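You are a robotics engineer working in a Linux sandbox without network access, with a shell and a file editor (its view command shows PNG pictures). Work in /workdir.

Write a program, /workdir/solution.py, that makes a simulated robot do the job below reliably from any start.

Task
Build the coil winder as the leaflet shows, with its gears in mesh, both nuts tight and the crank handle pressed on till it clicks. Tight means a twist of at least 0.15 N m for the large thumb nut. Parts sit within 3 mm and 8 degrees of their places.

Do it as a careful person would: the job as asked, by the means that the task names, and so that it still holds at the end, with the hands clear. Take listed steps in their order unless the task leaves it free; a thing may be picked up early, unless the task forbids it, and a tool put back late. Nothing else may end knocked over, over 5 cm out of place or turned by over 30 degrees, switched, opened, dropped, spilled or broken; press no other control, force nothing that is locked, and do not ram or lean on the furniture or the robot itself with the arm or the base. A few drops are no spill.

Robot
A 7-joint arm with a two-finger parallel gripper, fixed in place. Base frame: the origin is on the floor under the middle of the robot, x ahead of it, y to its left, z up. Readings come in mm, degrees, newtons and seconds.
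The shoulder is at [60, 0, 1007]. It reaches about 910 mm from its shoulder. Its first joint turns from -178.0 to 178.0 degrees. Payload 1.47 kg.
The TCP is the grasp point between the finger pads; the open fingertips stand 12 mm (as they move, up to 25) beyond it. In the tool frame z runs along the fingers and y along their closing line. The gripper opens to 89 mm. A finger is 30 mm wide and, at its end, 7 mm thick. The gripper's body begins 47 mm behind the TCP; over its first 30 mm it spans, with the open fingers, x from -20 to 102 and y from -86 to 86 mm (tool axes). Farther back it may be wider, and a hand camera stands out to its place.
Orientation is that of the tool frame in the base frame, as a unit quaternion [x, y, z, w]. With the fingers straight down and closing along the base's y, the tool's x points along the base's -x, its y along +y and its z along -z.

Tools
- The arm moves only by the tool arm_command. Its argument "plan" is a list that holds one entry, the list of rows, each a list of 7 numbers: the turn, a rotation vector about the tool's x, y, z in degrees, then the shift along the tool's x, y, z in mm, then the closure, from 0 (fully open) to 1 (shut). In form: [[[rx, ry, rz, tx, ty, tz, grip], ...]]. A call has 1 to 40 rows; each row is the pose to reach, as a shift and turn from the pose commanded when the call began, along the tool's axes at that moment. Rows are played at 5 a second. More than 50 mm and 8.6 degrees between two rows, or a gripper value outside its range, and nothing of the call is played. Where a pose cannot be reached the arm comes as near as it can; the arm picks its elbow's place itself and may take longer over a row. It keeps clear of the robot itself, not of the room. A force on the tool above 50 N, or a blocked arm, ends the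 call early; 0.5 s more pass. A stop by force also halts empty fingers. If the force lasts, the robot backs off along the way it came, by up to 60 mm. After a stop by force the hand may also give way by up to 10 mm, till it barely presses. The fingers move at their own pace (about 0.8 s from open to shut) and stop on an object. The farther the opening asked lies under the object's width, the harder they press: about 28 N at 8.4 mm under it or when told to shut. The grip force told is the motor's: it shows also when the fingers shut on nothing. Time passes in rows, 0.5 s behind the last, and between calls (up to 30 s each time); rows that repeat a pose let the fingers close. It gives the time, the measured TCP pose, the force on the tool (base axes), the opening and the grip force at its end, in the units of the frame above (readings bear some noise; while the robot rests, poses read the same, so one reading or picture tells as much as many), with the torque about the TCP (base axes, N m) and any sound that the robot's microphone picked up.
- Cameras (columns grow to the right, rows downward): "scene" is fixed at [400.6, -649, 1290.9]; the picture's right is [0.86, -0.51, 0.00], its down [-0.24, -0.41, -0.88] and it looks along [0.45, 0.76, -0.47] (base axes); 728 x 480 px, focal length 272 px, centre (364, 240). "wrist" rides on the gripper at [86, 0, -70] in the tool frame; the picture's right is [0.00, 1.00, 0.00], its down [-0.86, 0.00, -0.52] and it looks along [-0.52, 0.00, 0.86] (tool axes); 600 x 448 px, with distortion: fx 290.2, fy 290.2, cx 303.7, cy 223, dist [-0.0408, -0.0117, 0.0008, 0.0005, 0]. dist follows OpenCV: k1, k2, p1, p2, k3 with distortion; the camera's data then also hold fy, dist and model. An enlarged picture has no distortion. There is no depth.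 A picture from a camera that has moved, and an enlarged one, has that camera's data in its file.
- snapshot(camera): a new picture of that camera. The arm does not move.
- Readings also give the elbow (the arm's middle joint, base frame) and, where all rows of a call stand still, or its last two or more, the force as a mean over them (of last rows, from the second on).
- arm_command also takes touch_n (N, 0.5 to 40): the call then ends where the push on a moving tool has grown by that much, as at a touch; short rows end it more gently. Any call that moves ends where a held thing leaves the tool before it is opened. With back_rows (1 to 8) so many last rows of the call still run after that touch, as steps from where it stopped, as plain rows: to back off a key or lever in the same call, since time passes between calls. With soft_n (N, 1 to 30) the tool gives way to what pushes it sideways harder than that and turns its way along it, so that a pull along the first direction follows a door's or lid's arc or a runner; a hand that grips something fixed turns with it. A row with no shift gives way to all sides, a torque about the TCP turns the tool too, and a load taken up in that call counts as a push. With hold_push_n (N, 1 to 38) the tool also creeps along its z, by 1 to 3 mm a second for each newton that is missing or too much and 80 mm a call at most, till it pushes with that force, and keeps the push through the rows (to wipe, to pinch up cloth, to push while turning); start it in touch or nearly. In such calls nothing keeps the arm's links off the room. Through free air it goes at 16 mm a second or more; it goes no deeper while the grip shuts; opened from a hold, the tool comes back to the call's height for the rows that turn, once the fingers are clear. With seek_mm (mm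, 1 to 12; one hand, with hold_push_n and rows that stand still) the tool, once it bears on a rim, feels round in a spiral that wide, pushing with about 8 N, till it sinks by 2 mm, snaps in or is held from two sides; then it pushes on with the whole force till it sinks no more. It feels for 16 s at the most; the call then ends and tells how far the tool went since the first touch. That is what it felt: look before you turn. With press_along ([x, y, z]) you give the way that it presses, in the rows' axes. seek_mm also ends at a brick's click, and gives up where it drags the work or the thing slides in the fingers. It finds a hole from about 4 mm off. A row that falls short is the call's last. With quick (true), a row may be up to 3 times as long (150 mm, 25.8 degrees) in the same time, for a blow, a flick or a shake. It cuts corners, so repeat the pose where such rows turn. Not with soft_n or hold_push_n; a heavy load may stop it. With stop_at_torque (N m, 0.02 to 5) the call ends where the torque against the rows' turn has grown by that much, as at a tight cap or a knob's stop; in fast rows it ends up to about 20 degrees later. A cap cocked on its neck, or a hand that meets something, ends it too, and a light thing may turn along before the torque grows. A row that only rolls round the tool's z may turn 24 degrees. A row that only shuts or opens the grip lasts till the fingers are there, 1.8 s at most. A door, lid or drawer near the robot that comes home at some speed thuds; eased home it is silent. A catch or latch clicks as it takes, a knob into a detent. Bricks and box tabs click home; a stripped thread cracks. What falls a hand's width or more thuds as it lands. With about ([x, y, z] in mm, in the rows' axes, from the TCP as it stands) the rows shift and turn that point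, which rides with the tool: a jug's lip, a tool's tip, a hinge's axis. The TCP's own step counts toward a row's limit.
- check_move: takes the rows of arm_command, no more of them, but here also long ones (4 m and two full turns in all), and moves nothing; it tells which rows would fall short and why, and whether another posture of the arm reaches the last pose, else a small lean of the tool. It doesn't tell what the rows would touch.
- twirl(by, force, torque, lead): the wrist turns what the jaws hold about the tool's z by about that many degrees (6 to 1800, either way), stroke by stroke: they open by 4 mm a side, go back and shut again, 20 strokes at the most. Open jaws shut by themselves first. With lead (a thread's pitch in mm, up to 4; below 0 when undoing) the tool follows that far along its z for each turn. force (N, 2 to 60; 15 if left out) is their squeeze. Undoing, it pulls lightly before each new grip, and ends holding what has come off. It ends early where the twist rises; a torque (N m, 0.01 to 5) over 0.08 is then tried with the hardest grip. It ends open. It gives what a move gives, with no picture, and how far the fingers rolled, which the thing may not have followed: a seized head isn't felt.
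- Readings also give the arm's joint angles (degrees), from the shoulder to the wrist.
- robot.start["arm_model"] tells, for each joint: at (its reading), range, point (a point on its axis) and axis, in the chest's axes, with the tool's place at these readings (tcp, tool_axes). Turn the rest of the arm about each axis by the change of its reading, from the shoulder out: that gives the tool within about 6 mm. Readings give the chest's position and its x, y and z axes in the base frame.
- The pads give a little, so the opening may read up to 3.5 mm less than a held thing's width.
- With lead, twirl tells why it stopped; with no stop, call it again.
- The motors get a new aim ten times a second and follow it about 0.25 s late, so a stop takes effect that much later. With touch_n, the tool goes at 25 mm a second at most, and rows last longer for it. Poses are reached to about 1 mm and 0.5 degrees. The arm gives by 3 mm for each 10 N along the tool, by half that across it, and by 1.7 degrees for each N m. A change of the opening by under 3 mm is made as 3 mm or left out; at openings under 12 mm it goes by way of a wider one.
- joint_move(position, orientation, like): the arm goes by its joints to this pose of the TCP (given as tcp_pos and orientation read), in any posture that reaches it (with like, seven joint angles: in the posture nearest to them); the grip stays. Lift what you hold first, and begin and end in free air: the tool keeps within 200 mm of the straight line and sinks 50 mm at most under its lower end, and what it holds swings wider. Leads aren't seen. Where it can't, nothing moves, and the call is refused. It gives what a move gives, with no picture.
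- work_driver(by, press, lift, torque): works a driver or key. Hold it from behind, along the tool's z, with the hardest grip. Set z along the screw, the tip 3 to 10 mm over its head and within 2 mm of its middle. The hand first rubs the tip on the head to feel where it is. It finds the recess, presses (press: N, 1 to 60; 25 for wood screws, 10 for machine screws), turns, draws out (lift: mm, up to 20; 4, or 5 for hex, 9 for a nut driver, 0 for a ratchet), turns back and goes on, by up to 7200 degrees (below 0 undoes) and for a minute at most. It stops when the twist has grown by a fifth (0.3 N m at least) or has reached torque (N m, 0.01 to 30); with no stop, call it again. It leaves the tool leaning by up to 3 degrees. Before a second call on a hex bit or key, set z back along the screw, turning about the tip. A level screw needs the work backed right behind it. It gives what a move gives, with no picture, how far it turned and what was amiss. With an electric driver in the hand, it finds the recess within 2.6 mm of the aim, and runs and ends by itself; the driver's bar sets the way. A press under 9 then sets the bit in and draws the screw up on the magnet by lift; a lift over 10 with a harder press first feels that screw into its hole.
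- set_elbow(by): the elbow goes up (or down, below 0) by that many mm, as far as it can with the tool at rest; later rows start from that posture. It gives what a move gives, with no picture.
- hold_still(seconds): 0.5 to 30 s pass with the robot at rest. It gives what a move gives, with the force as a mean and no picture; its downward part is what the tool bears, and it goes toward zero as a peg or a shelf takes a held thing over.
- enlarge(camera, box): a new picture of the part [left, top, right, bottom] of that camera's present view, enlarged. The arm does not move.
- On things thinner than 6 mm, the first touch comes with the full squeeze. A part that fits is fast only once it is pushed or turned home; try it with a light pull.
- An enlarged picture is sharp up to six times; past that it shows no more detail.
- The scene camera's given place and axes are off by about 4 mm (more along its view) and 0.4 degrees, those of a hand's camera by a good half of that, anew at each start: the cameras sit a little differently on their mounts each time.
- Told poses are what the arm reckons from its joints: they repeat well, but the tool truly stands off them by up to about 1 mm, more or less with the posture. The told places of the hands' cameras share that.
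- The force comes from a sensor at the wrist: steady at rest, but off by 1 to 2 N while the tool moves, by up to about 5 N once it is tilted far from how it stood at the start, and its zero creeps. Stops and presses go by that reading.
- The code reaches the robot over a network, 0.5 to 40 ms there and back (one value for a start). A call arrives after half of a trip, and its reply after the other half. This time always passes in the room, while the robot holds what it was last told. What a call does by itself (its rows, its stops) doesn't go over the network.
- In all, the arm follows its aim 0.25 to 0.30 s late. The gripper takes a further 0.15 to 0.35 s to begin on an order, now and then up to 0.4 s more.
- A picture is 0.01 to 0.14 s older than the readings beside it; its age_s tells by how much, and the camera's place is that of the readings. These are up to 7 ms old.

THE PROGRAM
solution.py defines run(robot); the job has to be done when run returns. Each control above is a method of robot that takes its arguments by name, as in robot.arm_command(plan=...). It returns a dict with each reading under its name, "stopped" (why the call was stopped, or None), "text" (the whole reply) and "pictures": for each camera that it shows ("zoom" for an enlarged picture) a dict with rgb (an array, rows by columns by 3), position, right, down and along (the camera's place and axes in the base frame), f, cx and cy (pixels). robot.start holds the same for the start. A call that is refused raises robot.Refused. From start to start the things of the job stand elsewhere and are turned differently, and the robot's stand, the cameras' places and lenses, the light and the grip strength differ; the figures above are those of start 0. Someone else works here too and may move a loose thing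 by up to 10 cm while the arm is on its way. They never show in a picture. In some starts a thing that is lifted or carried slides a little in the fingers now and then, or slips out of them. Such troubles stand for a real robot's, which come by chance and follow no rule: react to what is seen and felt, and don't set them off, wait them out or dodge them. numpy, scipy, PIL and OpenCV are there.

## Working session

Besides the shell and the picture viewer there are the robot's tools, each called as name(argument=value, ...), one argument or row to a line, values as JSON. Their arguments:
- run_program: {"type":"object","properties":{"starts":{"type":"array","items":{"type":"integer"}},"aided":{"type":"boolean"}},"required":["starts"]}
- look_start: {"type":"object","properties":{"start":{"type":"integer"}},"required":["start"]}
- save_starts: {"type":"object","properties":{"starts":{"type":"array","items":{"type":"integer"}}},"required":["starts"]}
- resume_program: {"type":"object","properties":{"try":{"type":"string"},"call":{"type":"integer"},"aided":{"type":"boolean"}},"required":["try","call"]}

Start 0 reads:
time_s: 0.0
tcp_pos: [203.9, 306.4, 1070.2]
orientation: [0.001, 1.0, 0.0, 0.0]
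force: [0.0, 0.0, 0.0]
wrist_torque: [0.0, 0.0, 0.0]
gripper_width: 88.8
gripper_force: 0.2
joint angles: [63.4, -27.2, 1.2, 125.8, 0.5, 81.4, -115.6]
elbow: [19.9, -77.9, 1291.8]
chest position: [-0.0, 0.1, 1007.1]
chest axes: [[1.0, -0.0004, 0.0], [0.0004, 1.0, 0.0], [0.0, 0.0, 1.0]]
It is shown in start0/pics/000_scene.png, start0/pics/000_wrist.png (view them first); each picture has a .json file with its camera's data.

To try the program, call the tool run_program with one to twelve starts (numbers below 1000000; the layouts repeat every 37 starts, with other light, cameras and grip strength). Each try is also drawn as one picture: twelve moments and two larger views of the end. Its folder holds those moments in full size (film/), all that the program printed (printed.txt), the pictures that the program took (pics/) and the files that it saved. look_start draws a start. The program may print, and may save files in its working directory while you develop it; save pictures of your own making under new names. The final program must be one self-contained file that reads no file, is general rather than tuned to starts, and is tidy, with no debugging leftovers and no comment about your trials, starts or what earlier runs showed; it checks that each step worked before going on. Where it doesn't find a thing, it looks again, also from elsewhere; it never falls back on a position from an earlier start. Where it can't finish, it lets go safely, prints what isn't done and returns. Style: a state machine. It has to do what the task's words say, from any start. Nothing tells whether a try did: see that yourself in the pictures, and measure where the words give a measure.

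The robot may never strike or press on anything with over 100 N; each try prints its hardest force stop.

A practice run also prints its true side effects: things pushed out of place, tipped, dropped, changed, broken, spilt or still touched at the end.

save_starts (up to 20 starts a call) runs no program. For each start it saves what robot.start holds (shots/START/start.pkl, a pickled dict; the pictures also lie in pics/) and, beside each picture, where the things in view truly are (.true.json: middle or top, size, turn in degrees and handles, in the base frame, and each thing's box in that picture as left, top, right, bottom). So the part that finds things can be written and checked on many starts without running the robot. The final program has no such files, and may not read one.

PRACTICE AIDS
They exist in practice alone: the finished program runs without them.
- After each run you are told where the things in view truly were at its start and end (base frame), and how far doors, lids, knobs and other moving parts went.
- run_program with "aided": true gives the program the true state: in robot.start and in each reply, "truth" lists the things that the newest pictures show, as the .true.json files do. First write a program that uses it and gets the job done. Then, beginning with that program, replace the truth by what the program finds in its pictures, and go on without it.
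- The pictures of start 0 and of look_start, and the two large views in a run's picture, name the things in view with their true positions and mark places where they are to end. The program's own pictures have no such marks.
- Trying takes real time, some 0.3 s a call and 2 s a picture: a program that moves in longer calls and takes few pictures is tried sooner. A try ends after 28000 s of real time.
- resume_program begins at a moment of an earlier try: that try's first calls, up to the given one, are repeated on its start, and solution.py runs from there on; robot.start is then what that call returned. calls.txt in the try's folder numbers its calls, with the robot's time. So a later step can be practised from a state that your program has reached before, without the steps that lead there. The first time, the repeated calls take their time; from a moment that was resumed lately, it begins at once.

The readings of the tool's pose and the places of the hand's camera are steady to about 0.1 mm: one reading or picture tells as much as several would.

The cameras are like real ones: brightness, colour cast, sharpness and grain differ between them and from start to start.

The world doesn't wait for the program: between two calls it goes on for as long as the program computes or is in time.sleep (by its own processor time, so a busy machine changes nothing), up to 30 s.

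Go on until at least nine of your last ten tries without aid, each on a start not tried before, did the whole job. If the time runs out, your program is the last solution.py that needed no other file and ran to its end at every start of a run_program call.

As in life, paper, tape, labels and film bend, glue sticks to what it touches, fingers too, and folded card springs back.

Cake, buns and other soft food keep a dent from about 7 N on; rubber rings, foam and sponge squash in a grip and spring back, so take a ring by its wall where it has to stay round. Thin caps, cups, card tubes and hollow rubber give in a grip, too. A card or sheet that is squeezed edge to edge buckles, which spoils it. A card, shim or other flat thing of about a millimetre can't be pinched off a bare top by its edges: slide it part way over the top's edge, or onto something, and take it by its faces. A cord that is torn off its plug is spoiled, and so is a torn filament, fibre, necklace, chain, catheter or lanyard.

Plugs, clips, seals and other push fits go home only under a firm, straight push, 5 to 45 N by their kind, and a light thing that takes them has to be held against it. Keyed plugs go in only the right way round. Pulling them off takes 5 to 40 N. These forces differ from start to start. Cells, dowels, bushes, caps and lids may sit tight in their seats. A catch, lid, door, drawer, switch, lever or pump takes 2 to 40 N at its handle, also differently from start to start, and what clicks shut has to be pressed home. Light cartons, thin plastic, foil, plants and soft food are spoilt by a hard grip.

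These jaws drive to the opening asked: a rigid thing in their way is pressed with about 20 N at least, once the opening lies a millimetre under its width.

```bash
cd /workdir; ls -laR . | head -50; cat start0/pics/*.json; nproc; free -g; python3 -V; pip list 2>/dev/null
```

```text
.:
total 16
drwxr-xr-x  4 agent agent 4096 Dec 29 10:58 .
drwxr-xr-x 22 root  root  4096 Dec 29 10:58 ..
drwxr-xr-x  2 agent agent 4096 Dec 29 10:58 pics
drwxr-xr-x  3 agent agent 4096 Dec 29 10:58 start0

./pics:
total 8
drwxr-xr-x 2 agent agent 4096 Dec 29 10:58 .
drwxr-xr-x 4 agent agent 4096 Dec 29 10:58 ..

./start0:
total 12
drwxr-xr-x 3 agent agent 4096 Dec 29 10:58 .
drwxr-xr-x 4 agent agent 4096 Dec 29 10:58 ..
drwxr-xr-x 2 agent agent 4096 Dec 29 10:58 pics

./start0/pics:
total 940
drwxr-xr-x 2 agent agent   4096 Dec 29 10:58 .
drwxr-xr-x 3 agent agent   4096 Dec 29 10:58 ..
-rw-r--r-- 1 agent agent    197 Jan  1  1970 000_scene.json
-rw-r--r-- 1 agent agent 529407 Jan  1  1970 000_scene.png
-rw-r--r-- 1 agent agent    272 Jan  1  1970 000_wrist.json
-rw-r--r-- 1 agent agent 411418 Jan  1  1970 000_wrist.png
{"position": [400.6, -649.0, 1290.9], "right": [0.8615, -0.5078, 0.0], "down": [-0.2389, -0.4053, -0.8824], "along": [0.4481, 0.7602, -0.4705], "f": 271.8, "cx": 364.0, "cy": 240.0, "age_s": 0.097}{"position": [118.2, 306.6, 1141.0], "right": [0.0008, 1.0, 0.0012], "down": [0.8559, -0.0013, 0.5171], "along": [0.5171, 0.0007, -0.8559], "f": 290.2, "cx": 303.7, "cy": 223.0, "fy": 290.2, "dist": [-0.0408, -0.0117, 0.0008, 0.0005, 0], "model": "radial", "age_s": 0.097}2
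               total        used        free      shared  buff/cache   available
Mem:               3           0           3           0           0           3
Swap:              0           0           0
Python 3.13.15
```

View /workdir/start0/pics/000_scene.png

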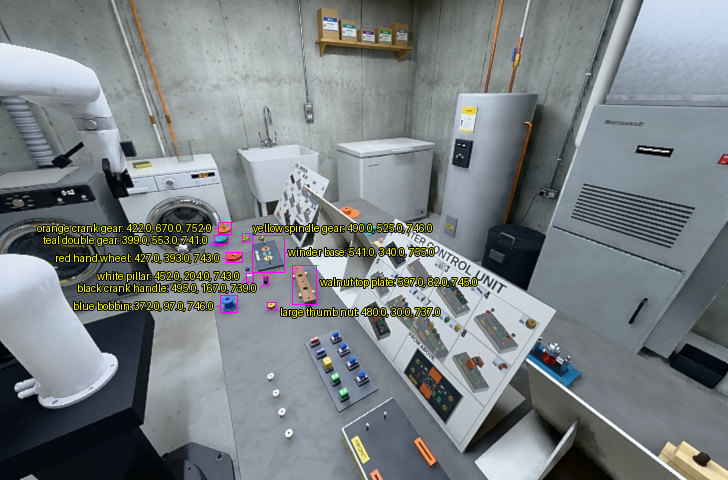

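View /workdir/start0/pics/000_wrist.png

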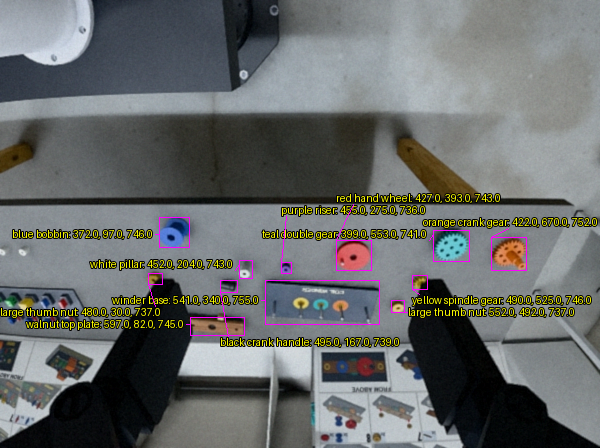

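save_starts(
  starts=[0,1,2,3,4,5,6,7,8,9,10,11,12,13,14,15,16,17,18,19],
)

```text
shots/0: start.pkl, pics/000_scene.true.json, pics/000_wrist.true.json
shots/1: start.pkl, pics/000_scene.true.json, pics/000_wrist.true.json
shots/2: start.pkl, pics/000_scene.true.json, pics/000_wrist.true.json
shots/3: start.pkl, pics/000_scene.true.json, pics/000_wrist.true.json
shots/4: start.pkl, pics/000_scene.true.json, pics/000_wrist.true.json
shots/5: start.pkl, pics/000_scene.true.json, pics/000_wrist.true.json
shots/6: start.pkl, pics/000_scene.true.json, pics/000_wrist.true.json
shots/7: start.pkl, pics/000_scene.true.json, pics/000_wrist.true.json
shots/8: start.pkl, pics/000_scene.true.json, pics/000_wrist.true.json
shots/9: start.pkl, pics/000_scene.true.json, pics/000_wrist.true.json
shots/10: start.pkl, pics/000_scene.true.json, pics/000_wrist.true.json
shots/11: start.pkl, pics/000_scene.true.json, pics/000_wrist.true.json
shots/12: start.pkl, pics/000_scene.true.json, pics/000_wrist.true.json
shots/13: start.pkl, pics/000_scene.true.json, pics/000_wrist.true.json
shots/14: start.pkl, pics/000_scene.true.json, pics/000_wrist.true.json
shots/15: start.pkl, pics/000_scene.true.json, pics/000_wrist.true.json
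shots/16: start.pkl, pics/000_scene.true.json, pics/000_wrist.true.json
shots/17: start.pkl, pics/000_scene.true.json, pics/000_wrist.true.json
shots/18: start.pkl, pics/000_scene.true.json, pics/000_wrist.true.json
shots/19: start.pkl, pics/000_scene.true.json, pics/000_wrist.true.json
```

```bash
cd /workdir; ls -R shots | head -30; cat shots/0/pics/*.true.json; python3 -c "
import pickle
d=pickle.load(open('shots/0/start.pkl','rb'))
for k,v in d.items():
    if k!='pictures': print(k,':',v)
print({k:{kk:(vv if kk!='rgb' else vv.shape) for kk,vv in v.items()} for k,v in d['pictures'].items()})
"; python3 -c "import numpy, scipy, cv2, PIL; print(numpy.__version__, scipy.__version__, cv2.__version__, PIL.__version__)"
```

```text
shots:
0
1
10
11
12
13
14
15
16
17
18
19
2
3
4
5
6
7
8
9

shots/0:
pics
start.pkl

shots/0/pics:
000_scene.json
000_scene.png
000_scene.true.json
{"time_s": 0.0, "things": [{"name": "winder base", "centre": [541.0, 340.0, 755.0], "size": [212.0, 90.0, 51.0], "yaw": -95.0, "tilt": 0, "foot_top_z": [730.0, 781.0], "box": [252, 235, 284, 272]}, {"name": "orange crank gear", "centre": [422.0, 670.0, 752.0], "size": [56.0, 56.0, 44.0], "yaw": 165.0, "tilt": 0, "foot_top_z": [730.0, 774.0], "box": [218, 222, 231, 234]}, {"name": "teal double gear", "centre": [399.0, 553.0, 741.0], "size": [56.0, 56.0, 22.0], "yaw": -129.0, "tilt": 0, "foot_top_z": [730.0, 752.0], "box": [214, 235, 228, 244]}, {"name": "purple riser", "centre": [455.0, 275.0, 736.0], "size": [16.0, 16.0, 12.0], "yaw": -110.0, "tilt": 0, "foot_top_z": [730.0, 742.0]}, {"name": "yellow spindle gear", "centre": [490.0, 525.0, 746.0], "size": [27.0, 27.0, 32.0], "yaw": -139.0, "tilt": 0, "foot_top_z": [730.0, 762.0], "box": [242, 233, 249, 242]}, {"name": "walnut top plate", "centre": [597.0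, 82.0, 745.0], "size": [204.0, 36.0, 6.0], "yaw": -97.0, "tilt": 0, "foot_top_z": [742.0, 748.0], "box": [292, 265, 316, 304]}, {"name": "white pillar", "centre": [452.0, 204.0, 743.0], "size": [18.0, 18.0, 26.0], "yaw": -170.0, "tilt": 0, "foot_top_z": [730.0, 756.0], "box": [246, 273, 253, 282]}, {"name": "red hand wheel", "centre": [427.0, 393.0, 743.0], "size": [58.0, 58.0, 26.0], "yaw": -80.0, "tilt": 0, "foot_top_z": [730.0, 756.0], "box": [226, 252, 242, 262]}, {"name": "blue bobbin", "centre": [372.0, 97.0, 746.0], "size": [38.0, 38.0, 32.0], "yaw": -13.0, "tilt": 0, "foot_top_z": [730.0, 762.0], "box": [220, 295, 237, 312]}, {"name": "large thumb nut", "centre": [552.0, 492.0, 737.0], "size": [23.0, 23.0, 13.0], "yaw": 25.0, "tilt": 0, "foot_top_z": [730.0, 743.0]}, {"name": "large thumb nut", "centre": [480.0, 30.0, 737.0], "size": [23.0, 23.0, 13.0], "yaw": -6.0, "tilt": 0, "foot_top_z": [730.0, 743.0], "box": [267, 302, 276, 310]}, {"name": "black crank handle", "centre": [495.0, 167.0, 739.0], "size": [18.0, 18.0, 27.0], "yaw": -103.0, "tilt": 87, "foot_top_z": [729.0, 748.0], "box": [263, 276, 268, 285]}]}{"time_s": 0.0, "things": [{"name": "winder base", "centre": [541.0, 340.0, 755.0], "size": [212.0, 90.0, 51.0], "yaw": -95.0, "tilt": 0, "foot_top_z": [730.0, 781.0], "box": [265, 280, 379, 324]}, {"name": "orange crank gear", "centre": [422.0, 670.0, 752.0], "size": [56.0, 56.0, 44.0], "yaw": 165.0, "tilt": 0, "foot_top_z": [730.0, 774.0], "box": [491, 237, 526, 270]}, {"name": "teal double gear", "centre": [399.0, 553.0, 741.0], "size": [56.0, 56.0, 22.0], "yaw": -129.0, "tilt": 0, "foot_top_z": [730.0, 752.0], "box": [433, 230, 469, 261]}, {"name": "purple riser", "centre": [455.0, 275.0, 736.0], "size": [16.0, 16.0, 12.0], "yaw": -110.0, "tilt": 0, "foot_top_z":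 [730.0, 742.0], "box": [281, 262, 291, 273]}, {"name": "yellow spindle gear", "centre": [490.0, 525.0, 746.0], "size": [27.0, 27.0, 32.0], "yaw": -139.0, "tilt": 0, "foot_top_z": [730.0, 762.0], "box": [412, 275, 427, 289]}, {"name": "walnut top plate", "centre": [597.0, 82.0, 745.0], "size": [204.0, 36.0, 6.0], "yaw": -97.0, "tilt": 0, "foot_top_z": [742.0, 748.0], "box": [190, 317, 244, 335]}, {"name": "white pillar", "centre": [452.0, 204.0, 743.0], "size": [18.0, 18.0, 26.0], "yaw": -170.0, "tilt": 0, "foot_top_z": [730.0, 756.0], "box": [239, 260, 252, 278]}, {"name": "red hand wheel", "centre": [427.0, 393.0, 743.0], "size": [58.0, 58.0, 26.0], "yaw": -80.0, "tilt": 0, "foot_top_z": [730.0, 756.0], "box": [336, 240, 371, 270]}, {"name": "blue bobbin", "centre": [372.0, 97.0, 746.0], "size": [38.0, 38.0, 32.0], "yaw": -13.0, "tilt": 0, "foot_top_z": [730.0, 762.0], "box": [159, 217, 189, 247]}, {"name": "large thumb nut", "centre": [552.0, 492.0, 737.0], "size": [23.0, 23.0, 13.0], "yaw": 25.0, "tilt": 0, "foot_top_z": [730.0, 743.0], "box": [391, 300, 404, 312]}, {"name": "large thumb nut", "centre": [480.0, 30.0, 737.0], "size": [23.0, 23.0, 13.0], "yaw": -6.0, "tilt": 0, "foot_top_z": [730.0, 743.0], "box": [148, 273, 162, 284]}, {"name": "black crank handle", "centre": [495.0, 167.0, 739.0], "size": [18.0, 18.0, 27.0], "yaw": -103.0, "tilt": 87, "foot_top_z": [729.0, 748.0], "box": [220, 280, 237, 292]}]}stopped : None
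text : time_s: 0.0
tcp_pos: [203.9, 306.4, 1070.2]
orientation: [0.001, 1.0, 0.0, 0.0]
force: [0.0, 0.0, 0.0]
wrist_torque: [0.0, 0.0, 0.0]
gripper_width: 88.8
gripper_force: 0.2
joint angles: [63.4, -27.2, 1.2, 125.8, 0.5, 81.4, -115.6]
elbow: [19.9, -77.9, 1291.8]
chest position: [-0.0, 0.1, 1007.1]
chest axes: [[1.0, -0.0004, 0.0], [0.0004, 1.0, 0.0], [0.0, 0.0, 1.0]]
time_s : 0.0
tcp_pos : [203.9, 306.4, 1070.2]
orientation : [0.001, 1.0, 0.0, 0.0]
force : [0.0, 0.0, 0.0]
wrist_torque : [0.0, 0.0, 0.0]
gripper_width : 88.8
gripper_force : 0.2
joint angles : [63.4, -27.2, 1.2, 125.8, 0.5, 81.4, -115.6]
elbow : [19.9, -77.9, 1291.8]
chest position : [-0.0, 0.1, 1007.1]
chest axes : [[1.0, -0.0004, 0.0], [0.0004, 1.0, 0.0], [0.0, 0.0, 1.0]]
arm_model : {'at': [63.38, -27.24, 1.16, 125.82, 0.52, 81.44, -115.64], 'range': [[-175.0, 175.0], [-116.0, 118.0], [-175.0, 175.0], [-3.0, 181.0], [-175.0, 175.0], [-95.0, 178.0], [-175.0, 175.0]], 'point': [[60.0, 0.0, 0.0], [60.0, 0.0, 0.0], [-0.1, -119.9, 260.5], [19.9, -77.7, 284.5], [170.9, 238.3, 310.0], [170.9, 238.3, 310.0], [203.9, 306.7, 213.0]], 'axis': [[0.0, 0.0, 1.0], [-0.894, 0.4481, 0.0], [-0.2051, -0.4092, 0.8891], [-0.9019, 0.4319, -0.0093], [0.4284, 0.8912, -0.1492], [-0.9013, 0.4332, -0.0002], [0.0001, -0.0004, -1.0]], 'slides': [False, False, False, False, False, False, False], 'tcp': [203.9, 306.7, 63.2], 'tool_axes': [[-1.0, 0.0005, -0.0001], [0.0005, 1.0, -0.0004], [0.0001, -0.0004, -1.0]]}
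{'scene': {'position': array([ 400.6, -649. , 1290.9]), 'right': array([ 0.8615, -0.5078,  0.    ]), 'down': array([-0.2389, -0.4053, -0.8824]), 'along': array([ 0.4481,  0.7602, -0.4705]), 'f': 271.8, 'cx': 364.0, 'cy': 240.0, 'age_s': 0.097, 'rgb': (480, 728, 3)}, 'wrist': {'position': array([ 118.2,  306.6, 1141. ]), 'right': array([8.0e-04, 1.0e+00, 1.2e-03]), 'down': array([ 0.8559, -0.0013,  0.5171]), 'along': array([ 5.171e-01,  7.000e-04, -8.559e-01]), 'f': 290.2, 'cx': 303.7, 'cy': 223.0, 'fy': 290.2, 'dist': array([-0.0408, -0.0117,  0.0008,  0.0005,  0.    ]), 'model': 'radial', 'age_s': 0.097, 'rgb': (448, 600, 3)}}
2.3.5 1.16.1 4.12.0 12.3.0
```

```bash
cd /workdir; cat > /tmp/t.py <<'E'
import json,pickle,glob,numpy as np
from PIL import Image
for s in range(20):
    d=pickle.load(open(f'shots/{s}/start.pkl','rb'))
    print('==',s,d['tcp_pos'],d['orientation'],d['joint angles'],d['chest position'], d['pictures']['scene']['position'],d['pictures']['scene']['f'],d['pictures']['wrist']['f'])
    t={}
    for c in('scene','wrist'):
        j=json.load(open(f'shots/{s}/pics/000_{c}.true.json'))
        for th in j['things']:
            t[(th['name'],tuple(th['centre']))]=th
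    print('; '.join(f"{k[0]} {[int(x) for x in k[1]]} y{int(v['yaw'])} t{v['tilt']}" for k,v in t.items()))
ims=[Image.fromarray(pickle.load(open(f'shots/{s}/start.pkl','rb'))['pictures']['wrist']['rgb']) for s in range(12)]
W=Image.new('RGB',(1800,448*4))
for i,im in enumerate(ims): W.paste(im,(i%3*600,i//3*448))
W.save('/tmp/w.png')
E
python3 /tmp/t.py
```

```text
== 0 [203.9, 306.4, 1070.2] [0.001, 1.0, 0.0, 0.0] [63.4, -27.2, 1.2, 125.8, 0.5, 81.4, -115.6] [-0.0, 0.1, 1007.1] [ 400.6 -649.  1290.9] 271.8 290.2
winder base [541, 340, 755] y-95 t0; orange crank gear [422, 670, 752] y165 t0; teal double gear [399, 553, 741] y-129 t0; purple riser [455, 275, 736] y-110 t0; yellow spindle gear [490, 525, 746] y-139 t0; walnut top plate [597, 82, 745] y-97 t0; white pillar [452, 204, 743] y-170 t0; red hand wheel [427, 393, 743] y-80 t0; blue bobbin [372, 97, 746] y-13 t0; large thumb nut [552, 492, 737] y25 t0; large thumb nut [480, 30, 737] y-6 t0; black crank handle [495, 167, 739] y-103 t87
== 1 [235.7, 273.1, 1010.6] [0.0, 1.0, 0.0, 0.0] [57.8, -30.0, -0.4, 137.6, -0.2, 72.4, -122.5] [0.1, 0.1, 1007.0] [ 220.1  649.5 1450.4] 359.7 290.2
winder base [510, 204, 755] y-123 t0; orange crank gear [187, 451, 752] y42 t0; teal double gear [444, 320, 741] y26 t0; purple riser [329, 507, 736] y-166 t0; yellow spindle gear [315, 455, 746] y-113 t0; walnut top plate [729, 125, 745] y-41 t0; white pillar [333, 343, 743] y89 t0; white pillar [516, 378, 743] y-94 t0; red hand wheel [642, 94, 743] y139 t0; blue bobbin [570, 39, 746] y-63 t0; large thumb nut [422, 406, 737] y-16 t0; large thumb nut [600, -47, 737] y169 t0; black crank handle [702, 49, 739] y118 t87; winder leaflet [512, 572, 863] y-46 t0
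== 2 [279.4, 368.8, 989.1] [0.0, 1.0, -0.001, 0.0] [58.9, -8.4, 0.4, 122.5, 0.0, 66.0, -120.7] [0.0, -0.1, 1006.9] [  50.3 -648.9 1291.1] 362.3 290.2
winder base [568, 217, 755] y-96 t0; orange crank gear [490, 407, 752] y-112 t0; teal double gear [601, 541, 741] y-33 t0; purple riser [365, 396, 736] y142 t0; yellow spindle gear [407, 272, 746] y169 t0; walnut top plate [597, -22, 745] y-81 t0; white pillar [450, 99, 743] y-8 t0; white pillar [411, 533, 743] y82 t0; red hand wheel [498, -87, 743] y30 t0; blue bobbin [390, -179, 746] y-79 t0; large thumb nut [452, 192, 737] y28 t0; large thumb nut [414, -72, 737] y174 t0; black crank handle [500, -3, 739] y-127 t87
== 3 [395.8, 265.6, 1052.8] [-0.001, 1.0, -0.001, 0.001] [39.1, -9.9, -0.6, 113.5, -0.2, 76.5, -141.5] [0.1, -0.0, 1007.2] [  50.4  499.1 1290.7] 301.4 290.2
winder base [689, 324, 755] y-79 t0; orange crank gear [562, 124, 752] y-146 t0; teal double gear [676, 527, 741] y-73 t0; purple riser [543, 461, 736] y35 t0; yellow spindle gear [569, 307, 746] y150 t0; walnut top plate [710, 89, 745] y-85 t0; white pillar [482, 301, 743] y54 t0; white pillar [596, 377, 743] y85 t0; red hand wheel [476, 375, 743] y0 t0; blue bobbin [493, 217, 746] y-9 t0; large thumb nut [544, -44, 737] y-127 t0; large thumb nut [677, -69, 737] y32 t0; black crank handle [590, 200, 739] y-145 t87
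== 4 [337.2, 307.2, 1007.9] [0.0, 1.0, 0.0, 0.0] [47.2, -12.1, 0.7, 123.0, 0.2, 69.0, -132.2] [0.1, -0.0, 1007.1] [ 219.6 -649.1 1450.7] 341.6 290.2
winder base [471, 269, 755] y141 t0; orange crank gear [359, 578, 752] y-33 t0; teal double gear [448, 440, 741] y-159 t0; purple riser [551, 460, 736] y40 t0; yellow spindle gear [488, 565, 746] y47 t0; walnut top plate [569, -50, 745] y-81 t0; white pillar [570, 538, 743] y-88 t0; white pillar [590, 460, 743] y68 t0; red hand wheel [480, -56, 743] y86 t0; blue bobbin [354, -37, 746] y87 t0; large thumb nut [321, 134, 737] y94 t0; large thumb nut [298, 236, 737] y-25 t0; black crank handle [330, 78, 739] y102 t87; winder leaflet [719, 440, 863] y-90 t0
== 5 [440.5, 107.3, 1027.3] [0.0, 1.0, 0.0, 0.0] [90.7, -37.8, -58.0, 121.5, -31.7, 82.2, -136.2] [0.2, -0.1, 1007.0] [ 220.1 -648.9 1291. ] 289.5 290.2
winder base [580, 352, 755] y153 t0; orange crank gear [385, 549, 752] y37 t0; teal double gear [298, 595, 741] y-47 t0; purple riser [334, 421, 736] y171 t0; yellow spindle gear [408, 262, 746] y-20 t0; walnut top plate [782, 209, 745] y-42 t0; white pillar [521, 266, 743] y-65 t0; white pillar [431, 355, 743] y-110 t0; red hand wheel [748, -24, 743] y-29 t0; blue bobbin [531, 117, 746] y135 t0; large thumb nut [629, 86, 737] y55 t0; large thumb nut [694, 149, 737] y33 t0; black crank handle [661, 11, 739] y14 t87
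== 6 [21.6, 399.8, 1015.0] [-0.001, 1.0, 0.0, 0.0] [95.4, -14.6, 0.1, 124.2, 0.0, 70.4, -84.6] [-0.1, -0.2, 1007.0] [ 220.   649.6 1450.3] 272.0 290.2
winder base [275, 387, 755] y-48 t0; orange crank gear [358, 451, 752] y-91 t0; teal double gear [64, 538, 741] y-126 t0; purple riser [209, 578, 736] y-107 t0; yellow spindle gear [114, 677, 746] y103 t0; walnut top plate [558, 312, 745] y-47 t0; white pillar [266, 550, 743] y18 t0; white pillar [174, 652, 743] y93 t0; red hand wheel [547, 38, 743] y-54 t0; blue bobbin [437, 421, 746] y46 t0; large thumb nut [451, 260, 737] y95 t0; large thumb nut [456, 67, 737] y85 t0; black crank handle [560, 207, 739] y-106 t87
== 7 [261.5, 417.4, 979.5] [0.001, 1.0, 0.001, 0.0] [62.9, -1.6, 1.3, 116.8, 0.1, 64.8, -115.7] [-0.0, -0.1, 1007.1] [ 399.9 -499.  1450.8] 330.6 290.2
winder base [507, 275, 755] y-97 t0; orange crank gear [371, 387, 752] y-103 t0; teal double gear [462, 560, 741] y-106 t0; yellow spindle gear [474, 481, 746] y160 t0; walnut top plate [526, 31, 745] y-85 t0; white pillar [537, 538, 743] y44 t0; white pillar [565, 468, 743] y-37 t0; red hand wheel [343, 273, 743] y12 t0; blue bobbin [482, -116, 746] y20 t0; large thumb nut [455, 73, 737] y142 t0; large thumb nut [367, 165, 737] y-63 t0; black crank handle [408, 269, 739] y71 t87
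== 8 [265.5, 345.1, 1010.5] [0.0, 1.0, 0.0, -0.001] [59.9, -14.4, -0.6, 124.8, -0.1, 69.7, -120.6] [0.0, 0.1, 1007.0] [ 400.4  649.4 1290.5] 252.5 290.2
winder base [564, 415, 755] y81 t0; orange crank gear [508, 668, 752] y-97 t0; teal double gear [603, 605, 741] y-173 t0; purple riser [374, 353, 736] y-51 t0; yellow spindle gear [388, 549, 746] y126 t0; walnut top plate [617, 45, 745] y-85 t0; white pillar [535, 224, 743] y-174 t0; white pillar [423, 341, 743] y-128 t0; red hand wheel [407, 250, 743] y15 t0; blue bobbin [449, 71, 746] y-30 t0; large thumb nut [513, 14, 737] y-145 t0; large thumb nut [470, 302, 737] y-89 t0; black crank handle [492, 213, 739] y-128 t87
== 9 [430.7, 151.2, 1010.3] [0.0, 1.0, 0.001, 0.001] [70.3, -20.8, -42.2, 124.8, -14.6, 71.3, -145.2] [-0.1, 0.1, 1007.0] [ 219.8  649.4 1450.5] 276.9 290.2
winder base [506, 324, 755] y-49 t0; orange crank gear [306, 233, 752] y-76 t0; teal double gear [300, 424, 741] y134 t0; purple riser [379, 281, 736] y-36 t0; yellow spindle gear [218, 464, 746] y-176 t0; walnut top plate [724, 161, 745] y-52 t0; white pillar [270, 506, 743] y-113 t0; white pillar [172, 368, 743] y-37 t0; red hand wheel [572, 133, 743] y-85 t0; blue bobbin [649, 70, 746] y-102 t0; large thumb nut [455, 44, 737] y22 t0; large thumb nut [384, 201, 737] y102 t0; black crank handle [745, -2, 739] y22 t87; plate rest [724, 161, 736] y-52 t0
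== 10 [429.4, 11.3, 1015.4] [0.0, 1.0, -0.001, 0.0] [79.5, -49.2, -56.2, 126.7, -39.1, 86.9, -142.4] [0.1, -0.1, 1007.0] [  50.5  499.7 1450.5] 346.6 290.2
winder base [431, 348, 755] y-36 t0; orange crank gear [208, 394, 752] y29 t0; teal double gear [235, 589, 741] y120 t0; purple riser [471, 433, 736] y95 t0; yellow spindle gear [92, 526, 746] y-98 t0; walnut top plate [670, 201, 745] y-40 t0; white pillar [167, 477, 743] y80 t0; white pillar [257, 470, 743] y-134 t0; red hand wheel [455, 150, 743] y109 t0; blue bobbin [623, 119, 746] y-44 t0; large thumb nut [329, 292, 737] y171 t0; large thumb nut [528, 72, 737] y-6 t0; black crank handle [571, 211, 739] y-86 t87; plate rest [670, 201, 736] y-40 t0; nylon standoff [725, -131, 736] y-45 t0; red fuse [784, -22, 747] y-45 t0
== 11 [412.5, 339.0, 1075.0] [0.0, 1.0, 0.0, 0.0] [42.5, 2.0, 1.4, 96.9, 0.0, 81.2, -136.1] [-0.1, 0.1, 1007.1] [ 220.4 -648.9 1451.1] 299.4 290.2
winder base [415, 447, 755] y-55 t0; orange crank gear [177, 493, 752] y169 t0; teal double gear [283, 387, 741] y14 t0; purple riser [258, 583, 736] y115 t0; yellow spindle gear [545, 343, 746] y138 t0; walnut top plate [734, 195, 745] y-56 t0; white pillar [519, 300, 743] y72 t0; white pillar [287, 650, 743] y-91 t0; red hand wheel [546, 152, 743] y111 t0; blue bobbin [668, 27, 746] y-171 t0; large thumb nut [576, 250, 737] y70 t0; large thumb nut [734, 84, 737] y68 t0; black crank handle [448, 230, 739] y42 t87; winder leaflet [515, 643, 863] y-45 t0
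== 12 [398.9, 355.3, 1040.3] [-0.001, 1.0, 0.0, 0.001] [45.0, 2.2, 1.4, 102.3, -0.1, 75.5, -133.6] [0.1, 0.1, 1007.0] [  50.2 -499.  1450.7] 280.4 290.2
winder base [535, 256, 755] y47 t0; orange crank gear [587, 518, 752] y-165 t0; teal double gear [483, 471, 741] y175 t0; purple riser [586, 441, 736] y30 t0; yellow spindle gear [558, 647, 746] y23 t0; walnut top plate [620, 1, 745] y-85 t0; white pillar [373, 137, 743] y-11 t0; white pillar [501, 531, 743] y-9 t0; red hand wheel [407, -37, 743] y179 t0; blue bobbin [389, 54, 746] y135 t0; large thumb nut [551, 32, 737] y-28 t0; large thumb nut [489, 78, 737] y-147 t0; black crank handle [508, -56, 739] y-135 t87; winder leaflet [768, 491, 863] y-91 t0
== 13 [419.5, 330.4, 1023.3] [0.0, 1.0, 0.0, 0.0] [41.1, 1.9, 1.6, 105.4, 0.0, 72.7, -137.4] [-0.0, 0.2, 1007.1] [  50.6 -649.4 1450.6] 301.9 290.2
winder base [628, 270, 755] y100 t0; orange crank gear [468, 242, 752] y10 t0; teal double gear [537, 459, 741] y-85 t0; purple riser [681, 447, 736] y-63 t0; yellow spindle gear [443, 499, 746] y-173 t0; walnut top plate [664, -43, 745] y-94 t0; white pillar [515, 316, 743] y31 t0; white pillar [504, 178, 743] y15 t0; red hand wheel [513, 94, 743] y-33 t0; blue bobbin [483, 12, 746] y166 t0; large thumb nut [549, -2, 737] y85 t0; large thumb nut [560, -154, 737] y-101 t0; black crank handle [435, -132, 739] y167 t87
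== 14 [249.2, 441.5, 1049.3] [0.0, 1.0, 0.0, 0.0] [66.4, 0.2, 0.4, 103.2, 0.0, 76.7, -113.2] [-0.2, 0.1, 1006.9] [ 400.  -499.1 1450.8] 320.7 290.2
winder base [695, 281, 755] y-96 t0; orange crank gear [597, 454, 752] y-127 t0; teal double gear [548, 630, 741] y36 t0; purple riser [527, 354, 736] y39 t0; yellow spindle gear [653, 596, 746] y-4 t0; walnut top plate [717, 45, 745] y-94 t0; white pillar [510, 160, 743] y159 t0; white pillar [474, 425, 743] y101 t0; red hand wheel [568, -17, 743] y-32 t0; blue bobbin [566, 122, 746] y-162 t0; large thumb nut [481, 281, 737] y123 t0; large thumb nut [694, 456, 737] y-72 t0; black crank handle [453, 123, 739] y-180 t87
== 15 [441.4, 46.6, 1033.8] [0.002, 1.0, 0.0, 0.0] [83.9, -43.2, -56.6, 122.1, -35.0, 86.1, -141.0] [-0.1, -0.0, 1007.0] [ 220.7  649.7 1450.6] 296.2 290.2
winder base [547, 370, 755] y-130 t0; orange crank gear [613, 548, 752] y112 t0; teal double gear [603, 645, 741] y-46 t0; purple riser [375, 406, 736] y121 t0; yellow spindle gear [384, 599, 746] y-84 t0; walnut top plate [582, 67, 745] y-84 t0; white pillar [459, 531, 743] y-84 t0; white pillar [491, 605, 743] y-77 t0; red hand wheel [392, -57, 743] y-150 t0; blue bobbin [446, 77, 746] y-51 t0; large thumb nut [396, 353, 737] y-12 t0; large thumb nut [445, 141, 737] y-93 t0; black crank handle [381, 28, 739] y7 t87; plate rest [582, 67, 736] y-84 t0; red fuse [539, -170, 747] y-90 t0; nylon standoff [420, -205, 736] y-90 t0
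== 16 [452.0, 99.4, 1024.4] [0.001, 1.0, 0.0, 0.0] [95.0, -40.8, -61.5, 119.9, -35.3, 83.8, -134.9] [0.1, -0.1, 1007.0] [ 220.8  499.8 1290.6] 289.6 290.2
winder base [612, 288, 755] y-98 t0; orange crank gear [448, 574, 752] y155 t0; teal double gear [640, 572, 741] y88 t0; purple riser [441, 218, 736] y149 t0; yellow spindle gear [470, 472, 746] y-43 t0; walnut top plate [629, -50, 745] y-91 t0; white pillar [644, 124, 743] y27 t0; white pillar [449, 423, 743] y-32 t0; red hand wheel [549, 67, 743] y-112 t0; blue bobbin [429, 10, 746] y136 t0; large thumb nut [511, 284, 737] y159 t0; large thumb nut [501, -29, 737] y-178 t0; black crank handle [532, -126, 739] y-134 t87; plate rest [629, -50, 736] y-91 t0; turntable leaflet [821, 15, 863] y90 t0
== 17 [241.6, 289.9, 1022.1] [0.001, 1.0, 0.0, 0.0] [58.6, -26.6, -0.5, 133.2, -0.3, 73.4, -121.7] [0.0, 0.1, 1007.0] [ 219.8 -649.  1450.9] 334.5 290.2
winder base [547, 190, 755] y19 t0; orange crank gear [503, 522, 752] y-174 t0; teal double gear [608, 599, 741] y178 t0; purple riser [584, 365, 736] y-143 t0; yellow spindle gear [602, 492, 746] y-38 t0; walnut top plate [672, -42, 745] y-82 t0; white pillar [410, 411, 743] y-79 t0; white pillar [676, 321, 743] y139 t0; red hand wheel [444, 349, 743] y-78 t0; blue bobbin [601, 34, 746] y-91 t0; large thumb nut [527, 9, 737] y-154 t0; large thumb nut [575, -21, 737] y20 t0; black crank handle [536, 68, 739] y107 t87
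== 18 [410.4, 341.6, 1024.8] [0.0, 1.0, 0.0, 0.0] [43.0, 2.1, 1.3, 104.9, 0.0, 73.0, -135.7] [0.1, -0.0, 1007.1] [ 220.6  649.7 1290.5] 286.3 290.2
winder base [494, 397, 755] y-34 t0; orange crank gear [250, 434, 752] y-70 t0; teal double gear [325, 643, 741] y177 t0; purple riser [214, 491, 736] y-165 t0; yellow spindle gear [303, 541, 746] y-155 t0; walnut top plate [725, 291, 745] y-42 t0; white pillar [351, 458, 743] y-143 t0; white pillar [376, 527, 743] y169 t0; red hand wheel [542, 168, 743] y91 t0; blue bobbin [458, 259, 746] y10 t0; large thumb nut [333, 406, 737] y-51 t0; large thumb nut [714, 84, 737] y137 t0; black crank handle [710, 150, 739] y56 t87; winder leaflet [500, 705, 863] y-44 t0; plate rest [725, 291, 736] y-42 t0
== 19 [433.0, -163.9, 1036.7] [0.0, 1.0, 0.0, 0.0] [-106.0, -41.2, 61.5, 117.5, 35.4, 86.0, 125.3] [-0.1, 0.0, 1006.9] [ 220.8  499.8 1290.6] 244.0 290.2
winder base [627, 260, 755] y-83 t0; orange crank gear [539, 553, 752] y90 t0; teal double gear [551, 451, 741] y26 t0; purple riser [593, 521, 736] y50 t0; yellow spindle gear [436, 333, 746] y-120 t0; walnut top plate [657, 3, 745] y-88 t0; white pillar [528, 200, 743] y130 t0; white pillar [429, 593, 743] y-129 t0; red hand wheel [489, 135, 743] y96 t0; blue bobbin [426, 36, 746] y76 t0; large thumb nut [584, -51, 737] y-79 t0; large thumb nut [523, 299, 737] y-4 t0; black crank handle [478, 216, 739] y-101 t87; nylon standoff [470, -305, 736] y-90 t0; red fuse [589, -270, 747] y-90 t0; nylon standoff [470, -350, 736] y-90 t0
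```

View /tmp/w.png

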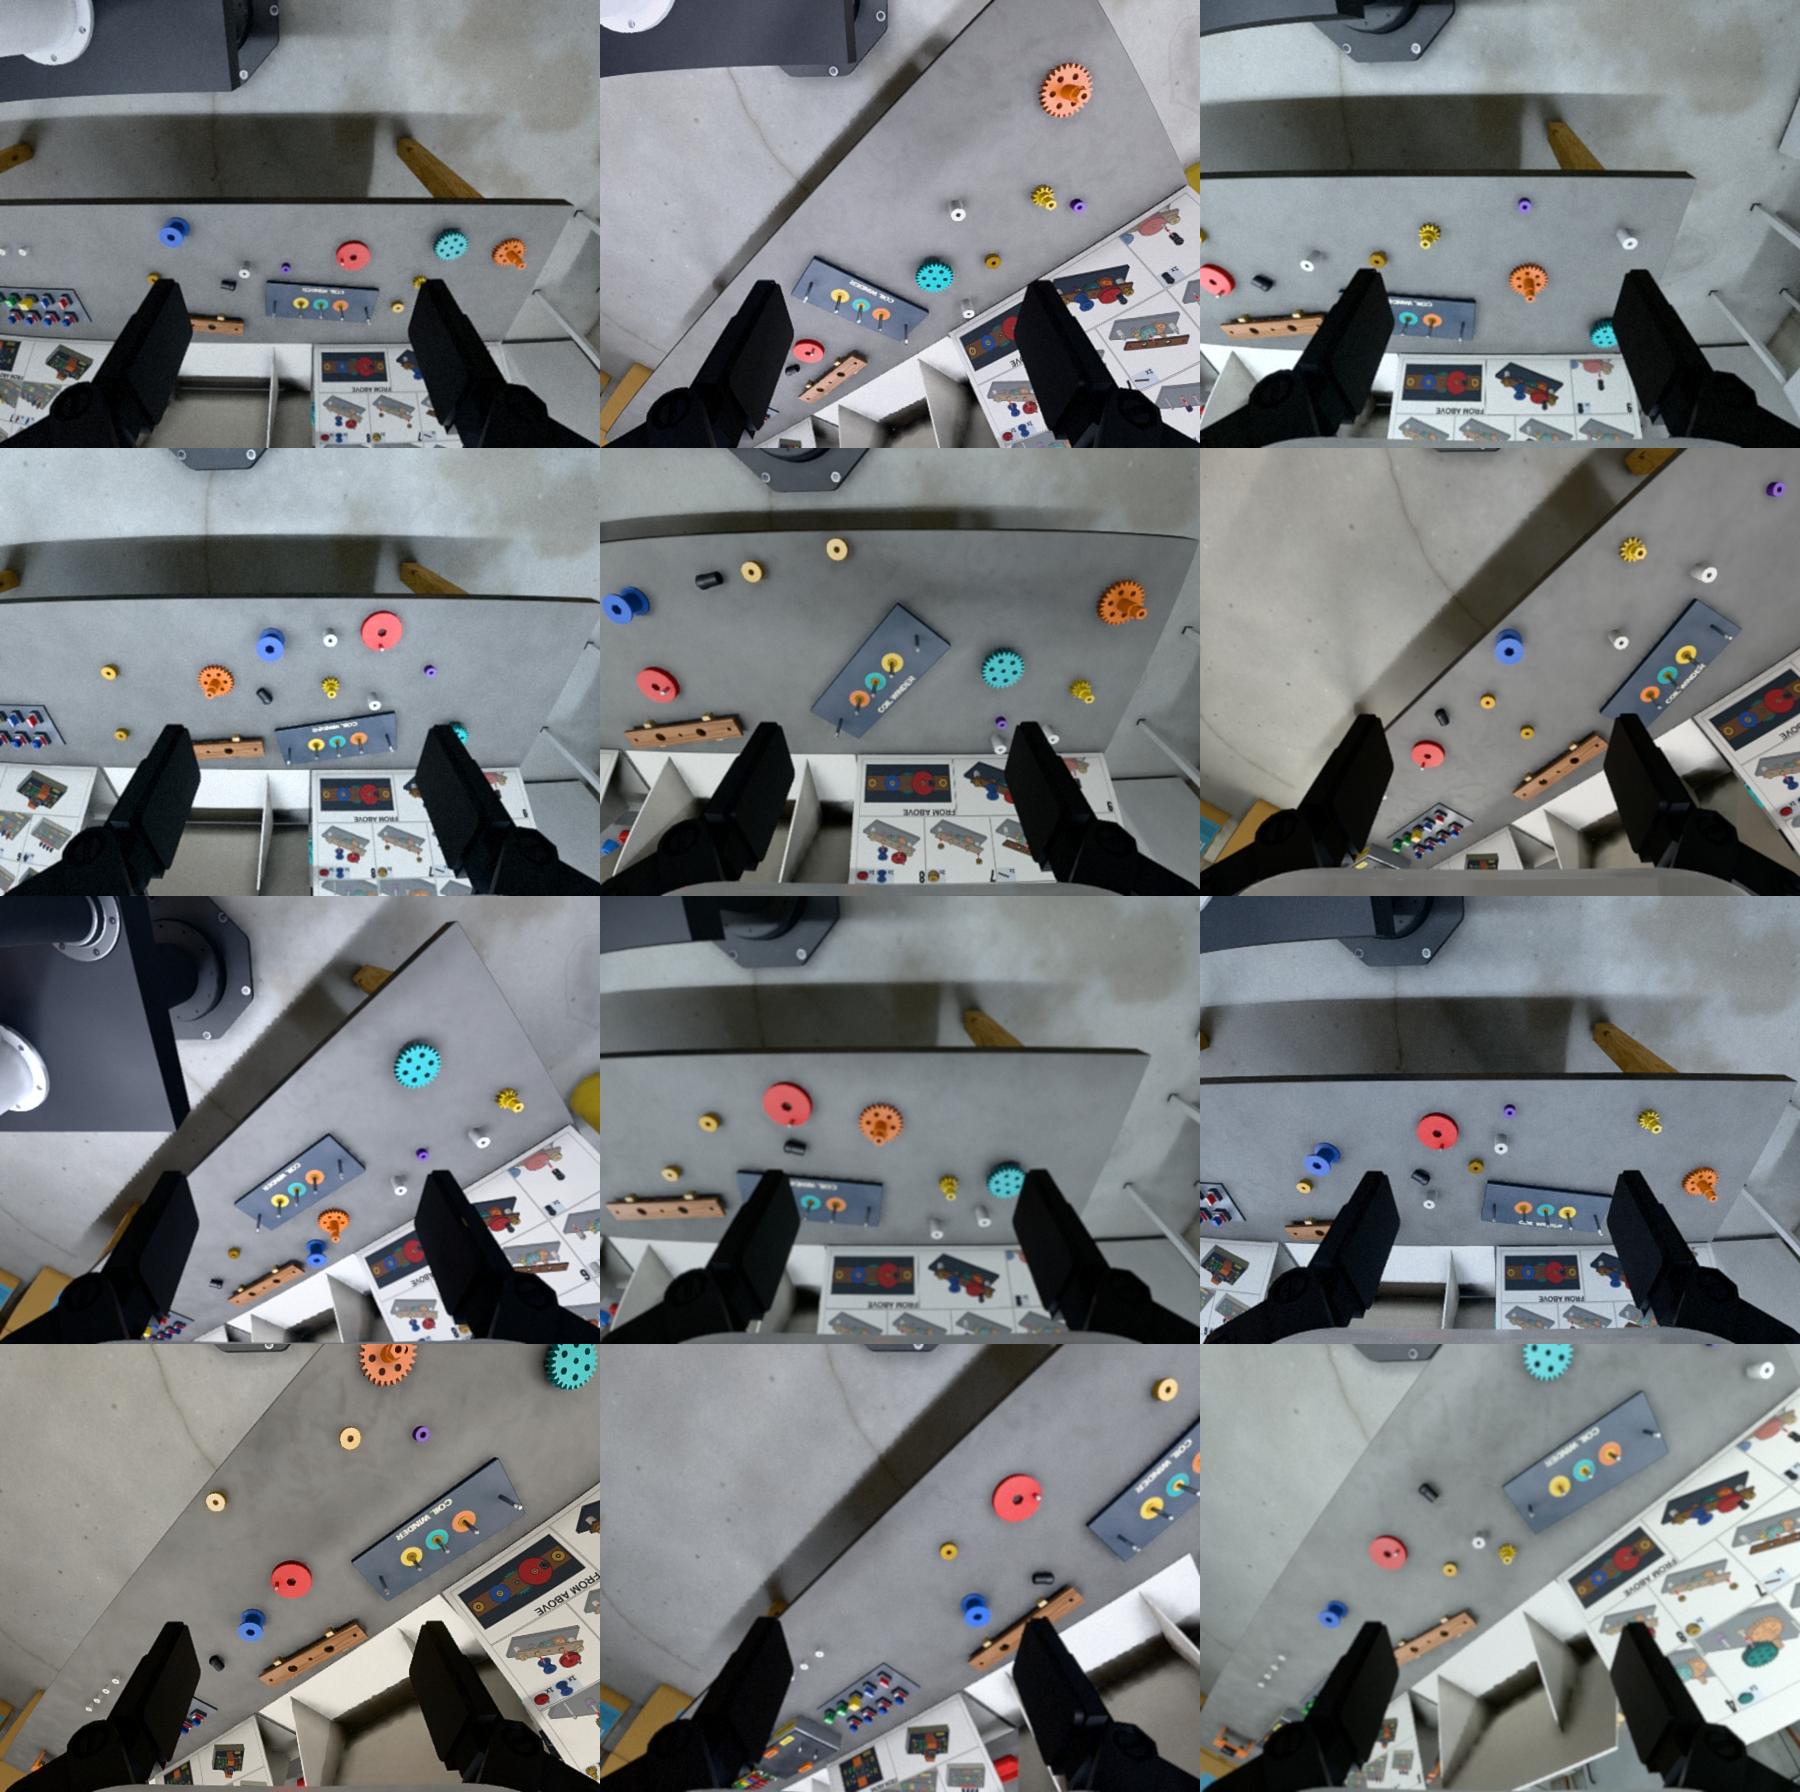

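```bash
mkdir -p /workdir/dev; cd /workdir; cat > dev/base.py <<'E'
import numpy as np, cv2, pickle, json
from scipy.spatial.transform import Rotation as Rot
def Rq(q): return Rot.from_quat(q).as_matrix()
def down(yaw):
    return Rot.from_euler('z',yaw,degrees=True).as_matrix()@np.diag([-1.,1,-1])
CAMP=np.array([86.,0,-70]); CAMR=np.array([[0,1,0],[-0.857,0,-0.515],[-0.515,0,0.857]]).T
def look_pose(eye,target,right):
    a=np.array(target,float)-eye; a/=np.linalg.norm(a)
    r=np.array(right,float); r-=a*(r@a); r/=np.linalg.norm(r)
    d=np.cross(a,r)
    R=np.c_[r,d,a]@CAMR.T
    R=Rot.from_matrix(R).as_matrix()
    return np.array(eye)-R@CAMP,R
E
cat dev/base.py > solution.py; cat >> solution.py <<'E'
from PIL import Image
def run(robot):
    print(robot.start.get('truth'))
    r=robot.enlarge(camera='scene',box=[260,150,350,250])
    eye=np.array([500.,500,1060])
    p,R=look_pose(eye,[770,500,880],[0,1,0])
    print(p,R)
    r=robot.joint_move(position=p.tolist(),orientation=Rot.from_matrix(R).as_quat().tolist())
    print(r['text'])
    r=robot.snapshot(camera='wrist')
    print(r['text'])
    print(r.get('truth'))
    for x in (100,230,360):
        for y in (0,110,220):
            robot.enlarge(camera='wrist',box=[x,y,x+150,y+120])
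E
```

```text
(no output)
```

run_program(
  starts=[0],
  aided=true,
)

```text
start 0: the program ran to its end; ended at 3 s after 12 calls; force stops 0; side effects: none; picture: runs/002_start0/film.png
truly, at the start (base frame, mm): winder base middle [541.0, 340.0, 755.0], turned -95.0 degrees; orange crank gear middle [422.0, 670.0, 752.0], turned 165.0 degrees; teal double gear middle [399.0, 553.0, 741.0], turned -129.0 degrees; purple riser middle [455.0, 275.0, 736.0], turned -110.0 degrees; yellow spindle gear middle [490.0, 525.0, 746.0], turned -139.0 degrees; walnut top plate middle [597.0, 82.0, 745.0], turned -97.0 degrees; white pillar middle [452.0, 204.0, 743.0], turned -170.0 degrees; red hand wheel middle [427.0, 393.0, 743.0], turned -80.0 degrees; blue bobbin middle [372.0, 97.0, 746.0], turned -13.0 degrees; large thumb nut middle [552.0, 492.0, 737.0], turned 25.0 degrees; large thumb nut middle [480.0, 30.0, 737.0], turned -6.0 degrees; black crank handle middle [495.0, 167.0, 739.0], turned -103.0 degrees
truly, at the end (base frame, mm): winder base middle [541.0, 340.0, 755.0], turned -95.0 degrees; orange crank gear middle [422.0, 670.0, 752.0], turned 165.0 degrees; teal double gear middle [399.0, 553.0, 741.0], turned -129.0 degrees; yellow spindle gear middle [490.0, 525.0, 746.0], turned -139.0 degrees; walnut top plate middle [597.0, 82.0, 745.0], turned -97.0 degrees; white pillar middle [452.0, 204.0, 743.0], turned -170.0 degrees; white pillar middle [635.0, 557.0, 743.0], turned -35.0 degrees; red hand wheel middle [427.0, 393.0, 743.0], turned -80.0 degrees; blue bobbin middle [372.0, 97.0, 746.0], turned -13.0 degrees; large thumb nut middle [480.0, 30.0, 737.0], turned -6.0 degrees; black crank handle middle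 [495.0, 167.0, 739.0], turned -103.0 degrees; winder leaflet middle [769.0, 540.0, 863.0], turned -90.0 degrees
[18.0, 18.0, 27.0], 'yaw': -103.0, 'tilt': 87, 'foot_top_z': [729.0, 748.0]}]
[ 607.66932801  500.         1033.47989809] [[-0.90403134  0.          0.42746618]
 [ 0.          1.          0.        ]
 [-0.42746618  0.         -0.90403134]]
time_s: 2.5
tcp_pos: [608.1, 499.8, 1032.7]
orientation: [0.002, 0.976, 0.001, 0.217]
force: [0.2, 0.1, 0.0]
wrist_torque: [0.0, 0.02, 0.0]
gripper_width: 88.8
gripper_force: 0.1
joint angles: [49.7, 47.3, -4.6, 44.4, -15.5, 71.5, -129.9]
elbow: [225.1, 188.8, 1167.1]
chest position: [-0.0, 0.1, 1007.1]
chest axes: [[1.0, 0.0, 0.0], [0.0, 1.0, 0.0], [0.0, 0.0, 1.0]]
taken
[{'name': 'winder base', 'centre': [541.0, 340.0, 755.0], 'size': [212.0, 90.0, 51.0], 'yaw': -95.0, 'tilt': 0, 'foot_top_z': [730.0, 781.0]}, {'name': 'orange crank gear', 'centre': [422.0, 670.0, 752.0], 'size': [56.0, 56.0, 44.0], 'yaw': 165.0, 'tilt': 0, 'foot_top_z': [730.0, 774.0]}, {'name': 'teal double gear', 'centre': [399.0, 553.0, 741.0], 'size': [56.0, 56.0, 22.0], 'yaw': -129.0, 'tilt': 0, 'foot_top_z': [730.0, 752.0]}, {'name': 'yellow spindle gear', 'centre': [490.0, 525.0, 746.0], 'size': [27.0, 27.0, 32.0], 'yaw': -139.0, 'tilt': 0, 'foot_top_z': [730.0, 762.0]}, {'name': 'walnut top plate', 'centre': [597.0, 82.0, 745.0], 'size': [204.0, 36.0, 6.0], 'yaw': -97.0, 'tilt': 0, 'foot_top_z': [742.0, 748.0]}, {'name': 'white pillar', 'centre': [452.0, 204.0, 743.0], 'size': [18.0, 18.0, 26.0], 'yaw': -170.0, 'tilt': 0, 'foot_top_z': [730.0, 756.0]}, {'name': 'white pillar', 'centre': [635.0, 557.0, 743.0], 'size': [18.0, 18.0, 26.0], 'yaw': -35.0, 'tilt': 0, 'foot_top_z': [730.0, 756.0]}, {'name': 'red hand wheel', 'centre': [427.0, 393.0, 743.0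], 'size': [58.0, 58.0, 26.0], 'yaw': -80.0, 'tilt': 0, 'foot_top_z': [730.0, 756.0]}, {'name': 'blue bobbin', 'centre': [372.0, 97.0, 746.0], 'size': [38.0, 38.0, 32.0], 'yaw': -13.0, 'tilt': 0, 'foot_top_z': [730.0, 762.0]}, {'name': 'large thumb nut', 'centre': [552.0, 492.0, 737.0], 'size': [23.0, 23.0, 13.0], 'yaw': 25.0, 'tilt': 0, 'foot_top_z': [730.0, 743.0]}, {'name': 'large thumb nut', 'centre': [480.0, 30.0, 737.0], 'size': [23.0, 23.0, 13.0], 'yaw': -6.0, 'tilt': 0, 'foot_top_z': [730.0, 743.0]}, {'name': 'black crank handle', 'centre': [495.0, 167.0, 739.0], 'size': [18.0, 18.0, 27.0], 'yaw': -103.0, 'tilt': 87, 'foot_top_z': [729.0, 748.0]}, {'name': 'winder leaflet', 'centre': [769.0, 540.0, 863.0], 'size': [420.0, 193.0, 265.0], 'yaw': -90.0, 'tilt': 0, 'foot_top_z': [730.0, 995.0]}]
```

```bash
cd /workdir; ls runs/002_start0 runs/002_start0/pics; cat runs/002_start0/calls.txt; cat runs/002_start0/pics/00[3-4]*.json
```

```text
runs/002_start0:
calls.txt
film
film.png
pics
printed.txt
solution.py

runs/002_start0/pics:
000_scene.json
000_scene.png
000_wrist.json
000_wrist.png
001_zoom.json
001_zoom.png
003_wrist.json
003_wrist.png
004_zoom.json
004_zoom.png
005_zoom.json
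005_zoom.png
006_zoom.json
006_zoom.png
007_zoom.json
007_zoom.png
008_zoom.json
008_zoom.png
009_zoom.json
009_zoom.png
010_zoom.json
010_zoom.png
011_zoom.json
011_zoom.png
012_zoom.json
012_zoom.png
1 0.0 s enlarge
2 2.5 s joint_move
3 2.5 s snapshot
4 2.5 s enlarge
5 2.6 s enlarge
6 2.6 s enlarge
7 2.6 s enlarge
8 2.6 s enlarge
9 2.7 s enlarge
10 2.7 s enlarge
11 2.7 s enlarge
12 2.7 s enlarge
{"position": [500.7, 500.2, 1060.8], "right": [0.0046, 1.0, 0.0041], "down": [0.5555, -0.006, 0.8315], "along": [0.8315, -0.0015, -0.5555], "f": 290.2, "cx": 303.7, "cy": 223.0, "fy": 290.2, "dist": [-0.0408, -0.0117, 0.0008, 0.0005, 0], "model": "radial", "age_s": 0.092}{"position": [500.6, 500.2, 1061.1], "right": [0.0045, 1.0, 0.0045], "down": [0.5551, -0.0063, 0.8318], "along": [0.8318, -0.0013, -0.5551], "f": 947.4, "cx": 746.9, "cy": 785.5, "age_s": 0.089}
```

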